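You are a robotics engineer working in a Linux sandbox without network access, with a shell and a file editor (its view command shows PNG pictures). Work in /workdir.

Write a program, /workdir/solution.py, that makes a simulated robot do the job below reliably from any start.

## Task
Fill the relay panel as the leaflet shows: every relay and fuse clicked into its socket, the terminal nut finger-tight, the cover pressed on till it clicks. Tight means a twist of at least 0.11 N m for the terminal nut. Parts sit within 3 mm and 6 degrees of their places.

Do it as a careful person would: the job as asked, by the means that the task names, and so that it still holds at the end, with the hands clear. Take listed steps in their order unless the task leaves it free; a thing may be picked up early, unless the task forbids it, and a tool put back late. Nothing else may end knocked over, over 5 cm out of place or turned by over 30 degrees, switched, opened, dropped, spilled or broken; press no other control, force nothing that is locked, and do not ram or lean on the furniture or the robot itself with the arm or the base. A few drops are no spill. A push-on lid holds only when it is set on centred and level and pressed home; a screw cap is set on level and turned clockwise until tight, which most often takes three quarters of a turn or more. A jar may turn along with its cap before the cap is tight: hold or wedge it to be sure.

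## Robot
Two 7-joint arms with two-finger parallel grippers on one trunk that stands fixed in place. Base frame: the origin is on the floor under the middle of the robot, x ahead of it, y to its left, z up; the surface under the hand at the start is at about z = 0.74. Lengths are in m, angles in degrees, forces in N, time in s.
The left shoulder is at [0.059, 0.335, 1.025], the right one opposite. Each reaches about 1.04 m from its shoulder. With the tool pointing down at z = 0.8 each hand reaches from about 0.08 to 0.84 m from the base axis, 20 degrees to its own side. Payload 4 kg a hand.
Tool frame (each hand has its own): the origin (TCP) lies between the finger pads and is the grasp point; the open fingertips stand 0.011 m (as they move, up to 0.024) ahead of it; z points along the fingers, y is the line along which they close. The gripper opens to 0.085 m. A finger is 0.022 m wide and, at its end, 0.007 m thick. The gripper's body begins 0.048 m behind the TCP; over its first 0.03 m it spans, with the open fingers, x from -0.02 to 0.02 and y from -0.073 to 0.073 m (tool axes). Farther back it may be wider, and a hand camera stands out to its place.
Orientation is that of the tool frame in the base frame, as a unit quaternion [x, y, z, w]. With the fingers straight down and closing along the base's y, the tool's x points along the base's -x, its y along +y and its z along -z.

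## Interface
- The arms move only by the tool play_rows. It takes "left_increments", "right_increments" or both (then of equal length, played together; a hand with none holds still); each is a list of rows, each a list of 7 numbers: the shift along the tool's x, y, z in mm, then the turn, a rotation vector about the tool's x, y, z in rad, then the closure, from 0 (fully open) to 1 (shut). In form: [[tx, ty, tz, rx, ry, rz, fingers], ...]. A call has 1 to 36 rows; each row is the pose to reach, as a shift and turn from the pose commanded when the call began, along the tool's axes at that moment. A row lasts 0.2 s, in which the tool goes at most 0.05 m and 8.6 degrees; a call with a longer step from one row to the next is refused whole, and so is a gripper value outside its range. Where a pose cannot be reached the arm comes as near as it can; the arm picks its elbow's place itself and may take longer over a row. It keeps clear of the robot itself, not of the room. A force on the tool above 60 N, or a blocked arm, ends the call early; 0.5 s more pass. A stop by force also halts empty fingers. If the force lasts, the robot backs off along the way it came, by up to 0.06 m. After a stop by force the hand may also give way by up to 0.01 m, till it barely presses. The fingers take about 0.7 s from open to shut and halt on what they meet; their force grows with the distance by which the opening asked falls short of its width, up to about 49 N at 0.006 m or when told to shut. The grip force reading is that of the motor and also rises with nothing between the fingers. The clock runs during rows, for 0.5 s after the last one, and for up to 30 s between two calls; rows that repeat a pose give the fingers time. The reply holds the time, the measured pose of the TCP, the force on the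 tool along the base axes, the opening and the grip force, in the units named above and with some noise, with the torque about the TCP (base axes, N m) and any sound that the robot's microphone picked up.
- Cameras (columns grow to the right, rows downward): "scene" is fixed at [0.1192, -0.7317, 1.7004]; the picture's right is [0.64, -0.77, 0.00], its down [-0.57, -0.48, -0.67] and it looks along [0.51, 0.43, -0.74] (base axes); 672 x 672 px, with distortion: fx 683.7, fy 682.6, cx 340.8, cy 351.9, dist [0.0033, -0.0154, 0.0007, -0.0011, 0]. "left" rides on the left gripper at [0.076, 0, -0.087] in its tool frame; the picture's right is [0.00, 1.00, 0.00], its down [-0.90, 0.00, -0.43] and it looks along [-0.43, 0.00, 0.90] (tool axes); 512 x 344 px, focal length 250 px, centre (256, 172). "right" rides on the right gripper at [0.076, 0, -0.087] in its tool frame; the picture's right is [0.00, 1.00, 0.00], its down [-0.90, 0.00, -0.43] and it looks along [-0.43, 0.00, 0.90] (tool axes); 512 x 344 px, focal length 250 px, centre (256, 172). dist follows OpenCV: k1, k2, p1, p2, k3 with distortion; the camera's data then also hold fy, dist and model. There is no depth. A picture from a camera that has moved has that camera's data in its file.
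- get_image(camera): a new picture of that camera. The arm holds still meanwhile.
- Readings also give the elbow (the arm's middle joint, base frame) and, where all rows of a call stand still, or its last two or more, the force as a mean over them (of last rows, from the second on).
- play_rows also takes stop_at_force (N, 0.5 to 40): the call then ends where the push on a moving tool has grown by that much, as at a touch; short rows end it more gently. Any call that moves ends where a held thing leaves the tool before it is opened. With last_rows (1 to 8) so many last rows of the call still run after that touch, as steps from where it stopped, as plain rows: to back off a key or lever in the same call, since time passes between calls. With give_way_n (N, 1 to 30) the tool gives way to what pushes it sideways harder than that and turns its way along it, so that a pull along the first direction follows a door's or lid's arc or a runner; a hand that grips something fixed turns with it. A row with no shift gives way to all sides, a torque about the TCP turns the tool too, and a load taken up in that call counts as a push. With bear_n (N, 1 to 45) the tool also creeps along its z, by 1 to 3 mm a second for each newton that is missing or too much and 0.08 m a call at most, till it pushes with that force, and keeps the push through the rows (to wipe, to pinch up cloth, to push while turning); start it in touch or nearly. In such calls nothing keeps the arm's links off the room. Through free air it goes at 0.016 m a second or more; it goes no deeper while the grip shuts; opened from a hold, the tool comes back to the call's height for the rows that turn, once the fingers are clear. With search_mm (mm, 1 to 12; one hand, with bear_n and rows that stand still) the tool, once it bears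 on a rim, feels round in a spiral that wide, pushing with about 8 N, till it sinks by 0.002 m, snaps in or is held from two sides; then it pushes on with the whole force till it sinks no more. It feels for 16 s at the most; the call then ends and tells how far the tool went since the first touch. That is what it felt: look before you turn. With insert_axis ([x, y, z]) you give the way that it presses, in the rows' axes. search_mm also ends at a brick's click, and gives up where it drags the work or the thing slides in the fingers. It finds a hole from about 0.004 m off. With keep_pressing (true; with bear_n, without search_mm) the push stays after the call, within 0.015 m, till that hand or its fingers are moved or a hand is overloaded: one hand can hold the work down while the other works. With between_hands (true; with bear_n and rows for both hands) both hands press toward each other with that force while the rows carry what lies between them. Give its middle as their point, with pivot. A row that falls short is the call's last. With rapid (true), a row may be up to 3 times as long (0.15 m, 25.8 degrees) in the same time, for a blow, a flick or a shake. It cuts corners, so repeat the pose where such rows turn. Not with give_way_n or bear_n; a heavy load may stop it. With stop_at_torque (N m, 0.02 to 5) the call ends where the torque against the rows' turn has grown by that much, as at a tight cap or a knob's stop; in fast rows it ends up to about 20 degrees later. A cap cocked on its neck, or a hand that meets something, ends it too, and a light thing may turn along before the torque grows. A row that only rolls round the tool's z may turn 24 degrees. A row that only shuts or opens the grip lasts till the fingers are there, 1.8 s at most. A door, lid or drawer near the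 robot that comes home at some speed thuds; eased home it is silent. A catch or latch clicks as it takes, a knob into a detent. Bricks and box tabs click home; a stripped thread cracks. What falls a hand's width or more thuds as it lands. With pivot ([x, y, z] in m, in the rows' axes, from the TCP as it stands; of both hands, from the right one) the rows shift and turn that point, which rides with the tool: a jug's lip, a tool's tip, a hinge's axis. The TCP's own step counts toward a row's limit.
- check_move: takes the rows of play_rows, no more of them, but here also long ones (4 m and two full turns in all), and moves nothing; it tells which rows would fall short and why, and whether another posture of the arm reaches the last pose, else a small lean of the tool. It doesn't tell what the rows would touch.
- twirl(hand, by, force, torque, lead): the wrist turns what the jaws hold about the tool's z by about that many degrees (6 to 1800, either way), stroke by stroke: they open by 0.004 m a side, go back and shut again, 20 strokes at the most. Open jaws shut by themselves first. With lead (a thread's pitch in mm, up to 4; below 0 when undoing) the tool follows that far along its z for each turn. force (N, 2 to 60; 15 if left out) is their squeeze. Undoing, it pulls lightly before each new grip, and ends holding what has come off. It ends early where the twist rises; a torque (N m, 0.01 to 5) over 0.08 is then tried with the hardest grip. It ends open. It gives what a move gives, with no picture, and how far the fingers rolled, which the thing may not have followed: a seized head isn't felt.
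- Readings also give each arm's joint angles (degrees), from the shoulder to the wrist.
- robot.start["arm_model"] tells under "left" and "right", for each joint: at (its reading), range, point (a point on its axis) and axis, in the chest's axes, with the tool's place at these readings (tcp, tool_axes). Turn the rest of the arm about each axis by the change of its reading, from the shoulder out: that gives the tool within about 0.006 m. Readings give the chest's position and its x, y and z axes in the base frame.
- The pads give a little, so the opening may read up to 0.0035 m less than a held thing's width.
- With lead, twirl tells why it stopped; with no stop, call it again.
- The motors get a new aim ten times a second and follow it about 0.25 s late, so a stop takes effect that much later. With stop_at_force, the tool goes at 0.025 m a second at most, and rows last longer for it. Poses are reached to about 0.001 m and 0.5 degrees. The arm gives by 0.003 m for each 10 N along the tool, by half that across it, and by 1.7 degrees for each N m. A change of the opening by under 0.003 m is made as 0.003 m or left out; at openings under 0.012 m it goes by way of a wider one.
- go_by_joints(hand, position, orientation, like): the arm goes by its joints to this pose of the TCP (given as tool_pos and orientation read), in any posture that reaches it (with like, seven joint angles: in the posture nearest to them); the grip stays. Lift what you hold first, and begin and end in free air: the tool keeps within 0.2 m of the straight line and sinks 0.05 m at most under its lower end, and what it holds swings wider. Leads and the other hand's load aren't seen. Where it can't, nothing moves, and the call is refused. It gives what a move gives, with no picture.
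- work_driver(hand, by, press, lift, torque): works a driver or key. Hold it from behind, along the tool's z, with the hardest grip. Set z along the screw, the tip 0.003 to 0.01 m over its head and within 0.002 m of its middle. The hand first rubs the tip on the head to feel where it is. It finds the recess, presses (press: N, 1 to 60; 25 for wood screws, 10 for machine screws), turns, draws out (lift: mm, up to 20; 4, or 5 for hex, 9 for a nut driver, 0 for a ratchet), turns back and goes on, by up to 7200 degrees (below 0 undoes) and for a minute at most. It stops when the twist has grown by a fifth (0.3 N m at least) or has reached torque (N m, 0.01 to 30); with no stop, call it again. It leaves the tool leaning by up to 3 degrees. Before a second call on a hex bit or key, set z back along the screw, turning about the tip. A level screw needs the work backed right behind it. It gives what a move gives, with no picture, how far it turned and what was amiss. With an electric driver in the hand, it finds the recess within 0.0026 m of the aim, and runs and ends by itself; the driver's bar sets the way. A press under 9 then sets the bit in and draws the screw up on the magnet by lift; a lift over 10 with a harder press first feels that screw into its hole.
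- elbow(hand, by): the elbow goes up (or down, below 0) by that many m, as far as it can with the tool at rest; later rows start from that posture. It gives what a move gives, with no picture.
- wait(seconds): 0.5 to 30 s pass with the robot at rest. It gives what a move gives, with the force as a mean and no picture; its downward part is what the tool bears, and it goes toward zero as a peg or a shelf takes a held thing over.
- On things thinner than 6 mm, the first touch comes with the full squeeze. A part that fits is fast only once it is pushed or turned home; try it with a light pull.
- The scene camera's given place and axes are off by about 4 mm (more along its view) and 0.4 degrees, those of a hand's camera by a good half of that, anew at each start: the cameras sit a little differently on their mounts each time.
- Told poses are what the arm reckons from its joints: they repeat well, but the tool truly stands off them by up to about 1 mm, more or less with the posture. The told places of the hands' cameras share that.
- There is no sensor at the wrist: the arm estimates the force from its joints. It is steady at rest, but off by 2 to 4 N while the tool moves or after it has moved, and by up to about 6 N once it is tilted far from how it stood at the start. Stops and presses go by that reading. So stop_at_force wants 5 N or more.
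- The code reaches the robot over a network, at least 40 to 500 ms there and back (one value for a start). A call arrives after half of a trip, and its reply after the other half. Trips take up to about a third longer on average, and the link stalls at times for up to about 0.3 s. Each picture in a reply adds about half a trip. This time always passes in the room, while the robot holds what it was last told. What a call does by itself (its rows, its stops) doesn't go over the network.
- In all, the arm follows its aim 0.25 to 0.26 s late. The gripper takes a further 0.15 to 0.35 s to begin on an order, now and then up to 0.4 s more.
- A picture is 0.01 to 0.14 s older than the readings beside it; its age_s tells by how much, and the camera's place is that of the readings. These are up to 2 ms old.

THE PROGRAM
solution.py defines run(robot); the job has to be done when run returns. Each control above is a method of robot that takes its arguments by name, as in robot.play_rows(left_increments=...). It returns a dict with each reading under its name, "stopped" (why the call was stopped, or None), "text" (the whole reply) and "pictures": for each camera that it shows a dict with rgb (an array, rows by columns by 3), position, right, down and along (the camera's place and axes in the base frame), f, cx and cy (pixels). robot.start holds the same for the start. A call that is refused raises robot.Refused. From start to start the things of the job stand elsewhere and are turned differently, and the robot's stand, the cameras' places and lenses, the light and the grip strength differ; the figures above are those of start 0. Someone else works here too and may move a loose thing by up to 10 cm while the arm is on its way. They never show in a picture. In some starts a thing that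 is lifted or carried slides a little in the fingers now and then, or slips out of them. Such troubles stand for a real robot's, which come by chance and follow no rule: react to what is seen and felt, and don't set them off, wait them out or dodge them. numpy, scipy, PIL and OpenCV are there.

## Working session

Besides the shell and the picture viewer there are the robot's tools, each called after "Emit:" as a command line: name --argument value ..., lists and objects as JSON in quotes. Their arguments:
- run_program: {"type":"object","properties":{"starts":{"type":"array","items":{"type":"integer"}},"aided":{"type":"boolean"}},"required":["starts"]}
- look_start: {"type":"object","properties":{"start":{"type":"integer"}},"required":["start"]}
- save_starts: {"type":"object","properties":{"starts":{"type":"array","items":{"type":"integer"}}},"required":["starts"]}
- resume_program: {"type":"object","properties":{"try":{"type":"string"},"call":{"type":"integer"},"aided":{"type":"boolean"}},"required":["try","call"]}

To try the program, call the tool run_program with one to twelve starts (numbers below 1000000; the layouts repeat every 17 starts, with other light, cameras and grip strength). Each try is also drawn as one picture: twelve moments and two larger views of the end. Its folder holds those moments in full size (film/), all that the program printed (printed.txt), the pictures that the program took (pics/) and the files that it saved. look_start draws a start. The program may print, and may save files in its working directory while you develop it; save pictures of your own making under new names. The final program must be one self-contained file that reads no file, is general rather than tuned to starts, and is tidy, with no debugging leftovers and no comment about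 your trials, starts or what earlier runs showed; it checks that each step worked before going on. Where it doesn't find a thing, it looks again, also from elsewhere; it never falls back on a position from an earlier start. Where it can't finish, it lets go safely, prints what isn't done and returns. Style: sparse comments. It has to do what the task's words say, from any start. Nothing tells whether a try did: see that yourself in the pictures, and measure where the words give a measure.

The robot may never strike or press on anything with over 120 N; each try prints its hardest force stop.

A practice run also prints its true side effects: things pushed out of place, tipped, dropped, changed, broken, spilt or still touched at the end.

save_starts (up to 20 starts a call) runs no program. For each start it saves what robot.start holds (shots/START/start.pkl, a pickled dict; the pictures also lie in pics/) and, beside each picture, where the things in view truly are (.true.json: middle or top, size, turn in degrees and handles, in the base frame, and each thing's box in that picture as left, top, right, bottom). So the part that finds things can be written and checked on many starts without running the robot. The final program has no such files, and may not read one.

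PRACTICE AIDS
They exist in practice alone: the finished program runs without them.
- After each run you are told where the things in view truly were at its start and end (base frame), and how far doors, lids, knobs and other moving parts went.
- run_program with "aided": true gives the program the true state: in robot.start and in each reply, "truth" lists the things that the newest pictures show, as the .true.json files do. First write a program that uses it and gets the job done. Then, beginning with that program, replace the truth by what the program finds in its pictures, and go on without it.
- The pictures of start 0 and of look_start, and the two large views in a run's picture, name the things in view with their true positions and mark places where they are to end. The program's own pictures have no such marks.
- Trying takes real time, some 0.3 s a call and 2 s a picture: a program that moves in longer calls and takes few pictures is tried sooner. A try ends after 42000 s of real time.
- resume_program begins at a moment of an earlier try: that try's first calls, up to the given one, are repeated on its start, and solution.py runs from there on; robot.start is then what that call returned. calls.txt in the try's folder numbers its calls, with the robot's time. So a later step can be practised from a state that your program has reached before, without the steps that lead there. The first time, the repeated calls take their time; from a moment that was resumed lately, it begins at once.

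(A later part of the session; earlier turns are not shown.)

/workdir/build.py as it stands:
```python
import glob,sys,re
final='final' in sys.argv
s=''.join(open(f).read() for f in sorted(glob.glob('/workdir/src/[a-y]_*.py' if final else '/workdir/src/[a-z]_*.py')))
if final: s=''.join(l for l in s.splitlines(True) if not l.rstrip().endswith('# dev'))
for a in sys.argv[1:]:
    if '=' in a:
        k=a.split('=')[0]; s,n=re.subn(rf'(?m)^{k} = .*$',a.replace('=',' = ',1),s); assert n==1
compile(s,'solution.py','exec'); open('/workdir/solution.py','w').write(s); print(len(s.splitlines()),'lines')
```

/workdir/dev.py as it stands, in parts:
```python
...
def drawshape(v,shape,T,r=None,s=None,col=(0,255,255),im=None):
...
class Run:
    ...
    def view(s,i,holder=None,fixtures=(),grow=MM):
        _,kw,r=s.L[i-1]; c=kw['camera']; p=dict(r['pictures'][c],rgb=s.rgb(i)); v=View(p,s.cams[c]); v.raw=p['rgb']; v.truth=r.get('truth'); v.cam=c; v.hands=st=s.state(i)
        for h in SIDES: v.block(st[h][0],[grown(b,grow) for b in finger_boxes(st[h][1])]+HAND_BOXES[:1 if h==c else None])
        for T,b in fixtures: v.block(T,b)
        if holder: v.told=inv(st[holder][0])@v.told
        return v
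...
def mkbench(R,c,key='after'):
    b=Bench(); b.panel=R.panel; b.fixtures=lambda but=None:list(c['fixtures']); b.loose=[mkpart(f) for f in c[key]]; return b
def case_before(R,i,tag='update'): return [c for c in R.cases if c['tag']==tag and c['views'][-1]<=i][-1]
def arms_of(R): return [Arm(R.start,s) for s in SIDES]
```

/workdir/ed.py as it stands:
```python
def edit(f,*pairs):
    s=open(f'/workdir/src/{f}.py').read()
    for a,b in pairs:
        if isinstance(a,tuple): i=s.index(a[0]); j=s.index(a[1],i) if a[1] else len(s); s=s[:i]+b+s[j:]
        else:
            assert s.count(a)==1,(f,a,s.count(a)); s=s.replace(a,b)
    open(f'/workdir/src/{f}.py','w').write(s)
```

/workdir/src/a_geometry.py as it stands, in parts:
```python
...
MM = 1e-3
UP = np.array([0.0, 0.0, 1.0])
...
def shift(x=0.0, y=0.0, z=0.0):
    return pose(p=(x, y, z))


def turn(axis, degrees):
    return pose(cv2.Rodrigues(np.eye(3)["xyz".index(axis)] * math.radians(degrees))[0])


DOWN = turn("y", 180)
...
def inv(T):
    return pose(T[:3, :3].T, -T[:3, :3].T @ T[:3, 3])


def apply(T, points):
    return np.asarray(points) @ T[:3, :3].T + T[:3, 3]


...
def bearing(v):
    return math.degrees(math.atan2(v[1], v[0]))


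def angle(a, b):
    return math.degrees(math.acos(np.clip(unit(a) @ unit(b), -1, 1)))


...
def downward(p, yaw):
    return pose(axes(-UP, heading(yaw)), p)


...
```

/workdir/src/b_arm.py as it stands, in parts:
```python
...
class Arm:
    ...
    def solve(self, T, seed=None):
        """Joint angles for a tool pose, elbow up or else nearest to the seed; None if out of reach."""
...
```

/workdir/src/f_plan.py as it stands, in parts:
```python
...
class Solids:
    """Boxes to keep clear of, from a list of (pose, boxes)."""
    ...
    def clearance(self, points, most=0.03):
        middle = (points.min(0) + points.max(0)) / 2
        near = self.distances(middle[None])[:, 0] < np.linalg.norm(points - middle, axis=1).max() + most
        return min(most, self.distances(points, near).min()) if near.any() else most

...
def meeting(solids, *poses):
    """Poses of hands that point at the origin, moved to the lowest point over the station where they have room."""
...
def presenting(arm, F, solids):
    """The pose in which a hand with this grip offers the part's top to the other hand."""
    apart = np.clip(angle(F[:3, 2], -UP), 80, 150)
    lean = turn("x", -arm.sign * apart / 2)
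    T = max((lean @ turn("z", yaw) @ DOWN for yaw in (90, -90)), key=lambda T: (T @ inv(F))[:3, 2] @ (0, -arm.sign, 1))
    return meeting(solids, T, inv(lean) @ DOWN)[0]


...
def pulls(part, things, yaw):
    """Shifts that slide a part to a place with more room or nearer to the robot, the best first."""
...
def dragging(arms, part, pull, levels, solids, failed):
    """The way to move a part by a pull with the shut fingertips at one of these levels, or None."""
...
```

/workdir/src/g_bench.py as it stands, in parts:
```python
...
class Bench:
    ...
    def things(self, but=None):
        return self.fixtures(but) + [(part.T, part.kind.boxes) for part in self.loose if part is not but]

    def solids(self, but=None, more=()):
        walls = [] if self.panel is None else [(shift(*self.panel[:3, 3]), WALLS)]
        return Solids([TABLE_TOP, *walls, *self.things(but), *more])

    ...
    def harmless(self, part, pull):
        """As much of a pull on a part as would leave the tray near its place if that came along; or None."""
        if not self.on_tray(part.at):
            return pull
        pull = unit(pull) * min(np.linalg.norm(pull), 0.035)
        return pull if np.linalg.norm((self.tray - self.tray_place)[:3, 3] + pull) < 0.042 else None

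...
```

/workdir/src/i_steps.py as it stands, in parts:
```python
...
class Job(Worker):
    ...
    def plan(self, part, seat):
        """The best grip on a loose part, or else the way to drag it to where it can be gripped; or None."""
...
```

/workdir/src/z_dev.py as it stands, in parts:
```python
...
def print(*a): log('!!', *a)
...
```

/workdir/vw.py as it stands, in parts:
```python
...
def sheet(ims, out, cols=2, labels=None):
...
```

```bash
cd /workdir && cat src/z_dev.py; cat dev.py; cat vw.py
```

```text
# ======== development tracing
import pickle, time, traceback, builtins
LIMIT = None
DROP = 0
class Stop(BaseException): pass
class Recorder:
    def __init__(s, robot):
        s.r, s.start, s.Refused, s.log, s.truth, s.clock = robot, robot.start, robot.Refused, [], {}, 0.0
        s.last = None
    def __getattr__(s, name):
        def call(**kw):
            try: r = getattr(s.r, name)(**kw)
            except s.Refused as x:
                s.log.append((name, kw, str(x))); log('REFUSED', name, str(x)[:150]); raise
            k = dict(r); k['pictures'] = {c: {a: b for a, b in p.items() if a != 'rgb'} for c, p in (r.get('pictures') or {}).items()}
            s.log.append((name, kw, k)); s.clock = r.get('clock', s.clock)
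            if name == 'twirl' and 'stopped' in r['text']: log('  .', r['text'].splitlines()[-3:])
            if name == 'get_image': s.last = r.get('truth')
            heard = [l for l in r['text'].splitlines() if l.startswith('heard')]
            why = (r.get('stopped') or '')
            if (why and 'as much as was asked' not in why and 'it sank' not in why) or heard: log('  .', name, '' if 'it sank' in why else why[:110], *heard)
            return r
        return call
REC = None; LOG = None; DEPTH = [0]
def log(*a):
    LOG.write(f'{len(REC.log):4d} {REC.clock:6.1f} ' + ' ' * DEPTH[0] + ' '.join(str(x) for x in a) + '\n'); LOG.flush()
def print(*a): log('!!', *a)
def versus(part, T=None):
    T = part.T if T is None else T
    c = apply(T, [0, 0, {RELAY: .007, FUSE: .0055, NUT: .0095, COVER: .0385}[part.kind]])
    ts = [t for t in REC.last or [] if part.kind.name in t['name'] and (part.kind in (NUT, COVER) or part.colour in t['name'])]
    out = f'{part.name} at {np.round(c, 3)} q{part.quality:.2f} tilt{angle(T[:3, 2], UP):.0f}'
    if ts:
        t = min(ts, key=lambda t: np.linalg.norm(c - t['centre'])); out += f" err {np.round((c - t['centre']) * 1e3, 1)} t{t.get('tilt')}"
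    return out
def traced(cls, name, before=None, after=None):
    f = getattr(cls, name)
    def g(self, *a, **k):
        if before: log(name, before(self, *a, **k))
        DEPTH[0] += 1
        try: r = f(self, *a, **k)
        finally: DEPTH[0] -= 1
        if after and (text := after(self, r, *a, **k)): log(name, '->', text)
        return r
    setattr(cls, name, g)
def gtext(g, part): return g and f'{g.arm.side} {g.purpose} c{g.cost:.1f} w{g.width * 1e3:.0f} o{g.opening * 1e3:.0f} lean{angle((part.T @ g.F)[:3, 2], -UP):.0f}' + ('' if g.pull is None else f' pull{np.round(g.pull * 1e3)}')
CASES = []
def fields(p): return p.kind.name, p.colour, p.T.copy()
def trace():
    shoot, develop, measure, update = Rig.shoot, Worker.develop, Worker.measure_load, Bench.update
    def shoot2(s, arm):
        r = shoot(s, arm); r[0]['index'] = len(REC.log); return r
    def develop2(s, arm, shot):
        v = develop(s, arm, shot); v.index = shot[0]['index']; return v
    def measure2(s, arm, views, *a, **k):
        c = dict(tag='load', spread=a[0], views=[v.index for v in views], side=arm.side, before=fields(arm.load), span=arm.span); CASES.append(c)
        r = measure(s, arm, views, *a, **k); c['after'] = fields(arm.load); return r
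    def update2(s, views, around):
        c = dict(tag='update', views=[v.index for v in views], around=around, before=[fields(p) for p in s.loose], fixtures=s.fixtures()); CASES.append(c)
        r = update(s, views, around); c['after'] = [fields(p) for p in s.loose]; return r
    Rig.shoot, Worker.develop, Worker.measure_load, Bench.update = shoot2, develop2, measure2, update2
    Worker.note = lambda s, **k: log('note', *(f'{a}={np.round(b, 4)}' for a, b in k.items()))
    traced(Worker, 'survey', lambda s: '', lambda s, r: f'missing {[(k.name, c) for k, c in s.bench.missing().elements()]}')
    traced(Worker, 'search_near', lambda s, p: np.round(p, 3), lambda s, r, p: f'missing {[(k.name, c) for k, c in s.bench.missing().elements()]}')
    traced(Worker, 'measure_load', None, lambda s, r, arm, *a, **k: versus(arm.load, arm.T @ arm.load.T) + f' in hand {np.round(arm.load.at * 1e3, 1)} {angle(arm.load.T[:3, 2], -UP):.1f}')
    traced(Job, 'plan', None, lambda s, g, part, seat: f'{versus(part)} {gtext(g, part)}')
    traced(Job, 'pick', lambda s, p, g, seat: p.name)
    traced(Job, 'close_on', None, lambda s, r, arm, *a: f'{arm.width * 1e3:.1f} F{arm.force}')
    for n in ('hand_over', 'lay_down', 'examine', 'insert', 'screw_on', 'press_on'): traced(Job, n, lambda s, arm, *a: arm.side)
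    def lined(s, T, arm, place):
        CASES.append(dict(tag='hover', views=[max(i + 1 for i, e in enumerate(REC.log) if e[0] == 'get_image')], side=arm.side, before=fields(arm.load), span=arm.span, fixtures=s.bench.fixtures(), place=place))
        s.T_seat = T; return f'correction {np.round((T[:3, 3] - arm.aim[:3, 3] + [0, 0, .05]) * 1e3, 1)}'
    traced(Job, 'line_up', None, lined)
    traced(Rig, 'feel', None, lambda s, r, arm, T, *a: r > .0012 and a[-1:] != (40,) and f'short {r * 1e3:.1f} {np.round((arm.T[:3, 3] - T[:3, 3]) * 1e3, 1)}')
    for n in ('wiggle_in', 'shove'): traced(Rig, n, None, lambda s, r, arm, *a, **k: f'off {np.round((arm.T[:3, 3] - JOB.T_seat[:3, 3]) * 1e3, 1)} F{arm.force}')
    traced(Job, 'fetch_cover', lambda s, seat: s.bench.cover and versus(s.bench.cover), lambda s, r, seat: s.bench.cover and versus(s.bench.cover))
    def fit0(s, kind, colour, *a):
        if LIMIT is not None and len(s.bench.seated) >= LIMIT: raise Stop()
        return f'==== {colour} {kind.name}'
    traced(Job, 'fit', fit0)
    fc = fit_cover
    def fit_cover2(views, start):
        r = fc(views, start); CASES.append(dict(tag='cover', views=[v.index for v in views], start=start, after=fields(r), fixtures=JOB.bench.fixtures())); return r
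    globals()['fit_cover'] = fit_cover2
    press = Job.press_on; left = [DROP]
    def press2(s, arm, place):
        if not left[0]: return press(s, arm, place)
        left[0] -= 1; rng = np.random.default_rng(int(abs(s.rig.robot.start['right_tool_pos'][0]) * 1e4) + left[0] + len(REC.log))
        T = shift(z=.065) @ seating(arm, inv(arm.load.T), arm.span, s.bench.panel @ place, s.bench.solids()); A = raised(arm.aim, T[2, 3])
        f = rng.uniform(.25, 1); v = untwist(inv(A) @ T); log('TEST DROP at', round(f, 2))
        s.go(arm, A @ twist(v * max(0, f - .15))); P = between(arm.aim, A @ twist(v * f), .02)
        s.rig.play(arm, P + P[-1:] * 2, [1.0] * max(0, len(P) - 2) + [closure_for(.019)] * min(len(P) + 2, 4)); s.rig.grip(arm, 0)
        raise Trouble('test drop left it in the fingers')
    Job.press_on = press2
JOB = None
def final_look():
    arm = JOB.rig.arms[1]; JOB.travel(arm, downward(JOB.bench.panel[:3, 3] + (-.08, 0, .33), 0)); JOB.look(arm)
    log('END', JOB.bench.panel[:2, 3].round(4), [(t['centre'], t['yaw'], t['tilt']) for t in REC.last or [] if 'cover' in t['name'] or 'nut' in t['name']])
def run(robot, path='log.txt'):
    global REC, LOG, JOB
    REC, LOG, t0 = Recorder(robot), open(path, 'w'), time.time()
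    trace(); JOB = Job(REC)
    try: JOB.work(); final_look()
    except Stop: pass
    except Exception: log(traceback.format_exc()); builtins.print(traceback.format_exc()[-400:])
    finally:
        if path == 'log.txt': pickle.dump((robot.start, REC.log), open('record.pkl', 'wb'))
        pickle.dump(dict(cases=CASES, cams={a.side: a.camera and vars(a.camera) for a in JOB.rig.arms}, panel=JOB.bench.panel), open(path.replace('log.txt', 'cases.pkl'), 'wb'))
    builtins.print(f'seated {len(JOB.bench.seated)} clock {REC.clock:.0f} real {time.time() - t0:.0f} cpu {time.process_time():.0f}')
import glob, pickle, time, sys
from vw import sheet, crop, load
exec(''.join(open(f).read() for f in sorted(glob.glob('/workdir/src/[a-y]_*.py'))))
np.set_printoptions(suppress=True,linewidth=200,precision=3); cv2.setNumThreads(1)
def mkviews(S,grey=None):
    if grey is None: grey={c:Camera(table_colour([p for p in S if p['cam']==c])) for c in SIDES}
    V=[]
    for p in S:
        v=View(p,grey[p['cam']]); v.raw=p['rgb']; v.cam=p['cam']
        for side in SIDES:
            v.block(p['T'][side],[grown(b,MM) for b in finger_boxes(p['width'][side])]+(HAND_BOXES[:1] if side==p['cam'] else HAND_BOXES))
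        V.append(v)
    return V
def truths(S):
    out={}
    for p in S:
        for t in p['truth'] or []:
            out[(t['name'],*np.round(t['centre'][:2],2))]=t
    o=[]
    for t in out.values():
        if not any(u['name']==t['name'] and np.linalg.norm(np.subtract(u['centre'],t['centre']))<.006 for u in o): o.append(t)
    return o
def drawshape(v,shape,T,r=None,s=None,col=(0,255,255),im=None):
    P=apply(T,shape.points); eye=apply(inv(T),v.eye)[None]
    vis=((eye@shape.one.T>(shape.one*shape.points).sum(1))|(eye@shape.two.T>(shape.two*shape.points).sum(1)))[0]
    vis[shape.wire]=~hidden(shape.points[shape.wire],eye,shape.core)[0]
    c,d=v.project(apply(T,shape.middle))
    if r is None: c,r,s=np.array([256,172.]),np.array([256,172]),s or 1
    else: r=r*v.f/d; s=s/(2*r)
    if im is None: im=crop(v.raw,c,r,s*1.0001)
    for p,a,l in zip(P[vis],shape.along[vis]@T[:3,:3].T,shape.length[vis]):
        U,d=v.project(np.array([p-a*l*.25,p+a*l*.25]))
        if d.min()<.02: continue
        U=np.clip((U-c+r)*s*16,-1e6,1e6).astype(int)
        cv2.line(im,tuple(U[0]),tuple(U[1]),col,1,cv2.LINE_AA,4)
    return im
def tname(t): return ('red',NUT) if 'nut' in t['name'] else (t['name'].split()[0],RELAY if 'relay' in t['name'] else FUSE)
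def tparts(S): return [t for t in truths(S) if not any(k in t['name'] for k in('cover','leaf','holder'))]
def tcentre(p): return apply(p.T,[0,0,{RELAY:.007,FUSE:.0055,NUT:.0095,COVER:.0385}[p.kind]])

KIND={k.name:k for k in (RELAY,FUSE,NUT,COVER)}
def mkpart(f): return Part(KIND[f[0]],f[1],f[2].copy())
class Run:
    def __init__(s,name):
        s.d='/workdir/runs/'+name; s.start,s.L=load(s.d+'/record.pkl'); c=load(s.d+'/cases.pkl'); s.cases=c['cases']; s.panel=c['panel']
        s.cams={k:Camera(**v) for k,v in c['cams'].items()}
    def state(s,i):
        r=next(e[2] for e in s.L[i-1::-1] if e[0]!='get_image' and not isinstance(e[2],str))
        return {h:(pose(Rotation.from_quat(r[h+'_orientation']).as_matrix(),r[h+'_tool_pos']),r[h+'_gripper_width']) for h in SIDES}
    def rgb(s,i):
        P=sorted(glob.glob(s.d+'/pics/*.png'),key=lambda f:int(f.split('/')[-1].split('_')[0]))[3:]
        return cv2.imread(P[sum(e[0]=='get_image' for e in s.L[:i])-1])[...,::-1].copy()
    def view(s,i,holder=None,fixtures=(),grow=MM):
        _,kw,r=s.L[i-1]; c=kw['camera']; p=dict(r['pictures'][c],rgb=s.rgb(i)); v=View(p,s.cams[c]); v.raw=p['rgb']; v.truth=r.get('truth'); v.cam=c; v.hands=st=s.state(i)
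        for h in SIDES: v.block(st[h][0],[grown(b,grow) for b in finger_boxes(st[h][1])]+HAND_BOXES[:1 if h==c else None])
        for T,b in fixtures: v.block(T,b)
        if holder: v.told=inv(st[holder][0])@v.told
        return v
def truth_of(views,part,T):
    c=tcentre(replace(part,T=T))
    ts=[t for v in views for t in v.truth or [] if part.kind.name in t['name'] and (part.kind in (NUT,COVER) or part.colour in t['name'])]
    t=min(ts[::-1],key=lambda t:np.linalg.norm(c-t['centre'])) if ts else None
    return t
def mkbench(R,c,key='after'):
    b=Bench(); b.panel=R.panel; b.fixtures=lambda but=None:list(c['fixtures']); b.loose=[mkpart(f) for f in c[key]]; return b
def case_before(R,i,tag='update'): return [c for c in R.cases if c['tag']==tag and c['views'][-1]<=i][-1]
def arms_of(R): return [Arm(R.start,s) for s in SIDES]
import pickle, sys, numpy as np, cv2
def load(p): return pickle.load(open(p,'rb'))
def sheet(ims, out, cols=2, labels=None):
    h=max(i.shape[0] for i in ims); w=max(i.shape[1] for i in ims)
    rows=(len(ims)+cols-1)//cols
    W=np.zeros((rows*h,cols*w,3),np.uint8)
    for k,i in enumerate(ims):
        i=np.ascontiguousarray(i).copy()
        if labels is not None: cv2.putText(i,str(labels[k]),(3,14),0,0.5,(255,255,0),1,cv2.LINE_AA)
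        W[(k//cols)*h:(k//cols)*h+i.shape[0],(k%cols)*w:(k%cols)*w+i.shape[1]]=i
    cv2.imwrite(out,W[...,::-1])
def crop(im,c,r,s):
    if np.isscalar(r): r=(r,r)
    M=np.array([[s,0,-(c[0]-r[0])*s],[0,s,-(c[1]-r[1])*s]],float)
    return cv2.warpAffine(np.ascontiguousarray(im),M,(int(2*r[0]*s),int(2*r[1]*s)),flags=cv2.INTER_CUBIC)
def proj(p,X):
    d=np.asarray(X)-p['position']; z=d@p['along']
    return np.stack([p['cx']+p['f']*(d@p['right'])/z,p['cy']+p['f']*(d@p['down'])/z],-1)
def rect(p,x0,x1,y0,y1,z,res):
    xs=np.arange(x1,x0,-res); ys=np.arange(y1,y0,-res)
    X,Y=np.meshgrid(xs,ys,indexing='ij')
    uv=proj(p,np.stack([X,Y,np.full_like(X,z)],-1)).astype(np.float32)
    return cv2.remap(np.ascontiguousarray(p['rgb']),uv[...,0],uv[...,1],cv2.INTER_CUBIC)
def ray(p,u,v):
    d=p['along']+p['right']*(u-p['cx'])/p['f']+p['down']*(v-p['cy'])/p['f']; return d/np.linalg.norm(d)
def tri(obs):
    A=np.zeros((3,3));b=np.zeros(3)
    for p,u,v in obs:
        d=ray(p,u,v);M=np.eye(3)-np.outer(d,d);A+=M;b+=M@p['position']
    X=np.linalg.solve(A,b)
    return X,[np.round(proj(p,X)-(u,v),1) for p,u,v in obs]
```

```bash
cd /workdir && python build.py DROP=1 && cat > t.py <<'E'
from dev import *
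R=Run('013_start9'); c=case_before(R,661); b=mkbench(R,c)
arms=arms_of(R)
b.tray=c['fixtures'][1][0]; b.tray_place=b.tray
class FR: start=R.start; Refused=Exception
J=Job(FR); J.bench=b
for p in b.loose:
    if np.linalg.norm(p.at-c['around'])<.03:
        seat=b.panel@[s for st in STEPS for s in st if s[0] is p.kind and s[1]==p.colour][0][2]
        for k in range(5):
            t=time.time(); g=J.plan(p,seat)
            print(p.name,p.at,g and (g.purpose,g.cost,g.pull,g.arm.side,angle((p.T@g.F)[:3,2],-UP)),round(time.time()-t,1))
            if g is None or g.pull is None: break
            J.dragged.append((p.at,g.pull,g.purpose))
S=b.solids()
for arm in arms:
    T,eye=meeting(S, turn("x", -arm.sign * 45) @ downward((0, 0, 0), 0), turn("x", arm.sign * 45) @ downward((0, 0, 0), -90 * arm.sign) @ shift(z=-0.065))
    o=arms[arms[0] is arm]
    print(T[:3,3],T[:3,2],eye[:3,3],eye[:3,2],arm.solve(T) is not None,o.solve(eye) is not None)
    print(presenting(arm,turn('y',90)@DOWN,S)[:3,3])
E
OMP_NUM_THREADS=1 python t.py
```

```text
2084 lines
red fuse [0.683 0.237 0.753] None 0.5
[0.46  0.014 0.824] [ 0.    -0.707 -0.707] [ 0.46 -0.06  0.87] [ 0.     0.707 -0.707] True True
[0.46  0.014 0.824]
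[ 0.46  -0.014  0.824] [ 0.     0.707 -0.707] [0.46 0.06 0.87] [ 0.    -0.707 -0.707] True True
[ 0.46  -0.014  0.824]
```

```bash
cd /workdir && cat > t.py <<'E'
from dev import *
R=Run('013_start9'); c=case_before(R,661); b=mkbench(R,c)
arms=arms_of(R)
b.tray=c['fixtures'][1][0]; b.tray_place=b.tray
p=[p for p in b.loose if np.linalg.norm(p.at-c['around'])<.03][0]
L=inv(b.tray)@p.T
print(apply(L,p.kind.middle)*1e3); print(L[:3,:3])
print(b.tray[:3,3],bearing(b.tray[:3,0]))
for q in b.loose:
    if np.linalg.norm(q.at-p.at)<.12: print(q.name,apply(inv(b.tray),q.at)*1e3)
W=pulls(p,Solids(b.things(p)),bearing(b.tray[:3,0])); print(len(W),[np.round(w@b.tray[:3,:3]*1e3) for w in W[:10]])
S=b.solids(p)
for w in W[:10]:
    h=b.harmless(p,w); print(h,[(l,dragging(arms,p,h,[l],S,[]) is not None) for l in ('low','high','top')])
V=[R.view(i) for i in c['views']]
sheet([drawshape(v,p.kind.whole,p.T,.06,400) for v in V],'o.png',3)
E
OMP_NUM_THREADS=1 python t.py
```

```text
[ 15.663 -64.969  12.639]
[[ 0.989  0.045 -0.139]
 [ 0.134  0.11   0.985]
 [ 0.06  -0.993  0.103]]
[0.66 0.3  0.74] 6.480831231175636
red fuse [ 15.663 -64.969  12.639]
0 []
```

View /workdir/o.png

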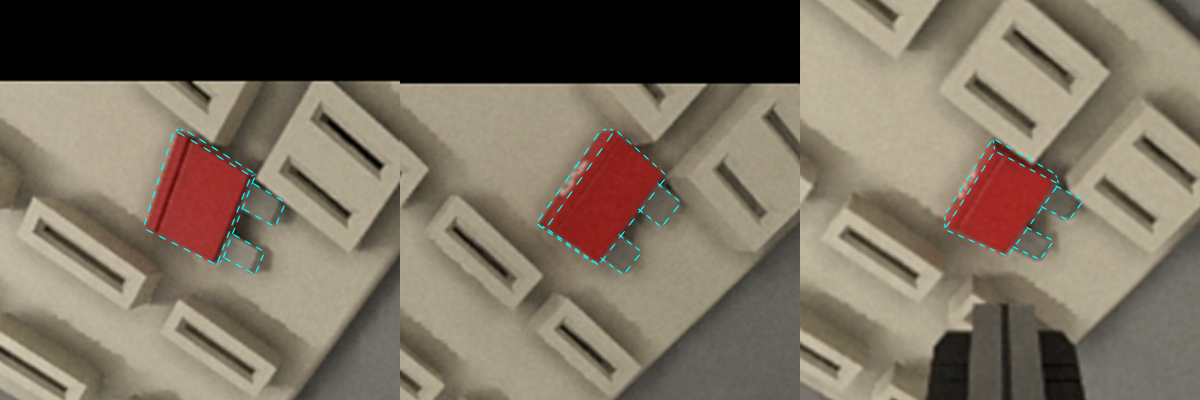

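```bash
cd /workdir && python - <<'E'
from ed import edit
edit('f_plan',("least = min(things.clearance(points), 2 * MM) - MM","least = min(things.clearance(points), 0) - 2 * MM"))
E
cat > t.py <<'E'
from dev import *
R=Run('013_start9'); c=case_before(R,661); b=mkbench(R,c)
arms=arms_of(R)
b.tray=c['fixtures'][1][0]; b.tray_place=b.tray
p=[p for p in b.loose if np.linalg.norm(p.at-c['around'])<.03][0]
W=pulls(p,Solids(b.things(p)),bearing(b.tray[:3,0])); print(len(W),[np.round(w@b.tray[:3,:3]*1e3) for w in W[:10]])
S=b.solids(p)
for w in W[:6]:
    h=b.harmless(p,w); print(h,[(l,dragging(arms,p,h,[l],S,[]) is not None) for l in ('low','high','top')])
class FR: start=R.start; Refused=Exception
J=Job(FR); J.bench=b
seat=b.panel@[s for st in STEPS for s in st if s[0] is p.kind and s[1]==p.colour][0][2]
for k in range(5):
    t=time.time(); g=J.plan(p,seat)
    print(p.name,p.at,g and (g.purpose,g.cost,g.pull,g.arm.side,angle((p.T@g.F)[:3,2],-UP)),round(time.time()-t,1))
    if g is None or g.pull is None: break
    J.dragged.append((p.at,g.pull,g.purpose))
E
OMP_NUM_THREADS=1 python t.py
```

```text
10 [array([ -0., -80.,   0.]), array([  -0., -130.,    0.]), array([-0., 25.,  0.]), array([-12.,  22.,   0.]), array([-13., -22.,   0.]), array([ -0., -25.,   0.]), array([-0., 45.,  0.]), array([ -0., -45.,   0.]), array([-0., 80.,  0.]), array([ -0., 130.,   0.])]
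[ 0.004 -0.035  0.   ] [('low', False), ('high', True), ('top', True)]
[ 0.004 -0.035  0.   ] [('low', False), ('high', True), ('top', True)]
[-0.003  0.025  0.   ] [('low', False), ('high', True), ('top', True)]
[-0.015  0.02   0.   ] [('low', False), ('high', False), ('top', True)]
[-0.01  -0.023  0.   ] [('low', False), ('high', False), ('top', True)]
[ 0.003 -0.025  0.   ] [('low', False), ('high', True), ('top', True)]
red fuse [0.683 0.237 0.753] ('high', 9.5, array([ 0.004, -0.035,  0.   ]), 'left', 0.00011459347208369784) 0.5
red fuse [0.683 0.237 0.753] ('top', 9.5, array([ 0.004, -0.035,  0.   ]), 'left', 0.00011459347208369784) 0.5
red fuse [0.683 0.237 0.753] ('high', 9.5, array([-0.003,  0.025,  0.   ]), 'left', 0.00011459347208369784) 4.1
red fuse [0.683 0.237 0.753] ('top', 9.5, array([-0.003,  0.025,  0.   ]), 'left', 0.00011459347208369784) 4.0
red fuse [0.683 0.237 0.753] ('top', 9.5, array([-0.015,  0.02 ,  0.   ]), 'left', 0.00011459347208369784) 4.0
```

```bash
cd /workdir && python build.py DROP=1
```

```text
2084 lines
```

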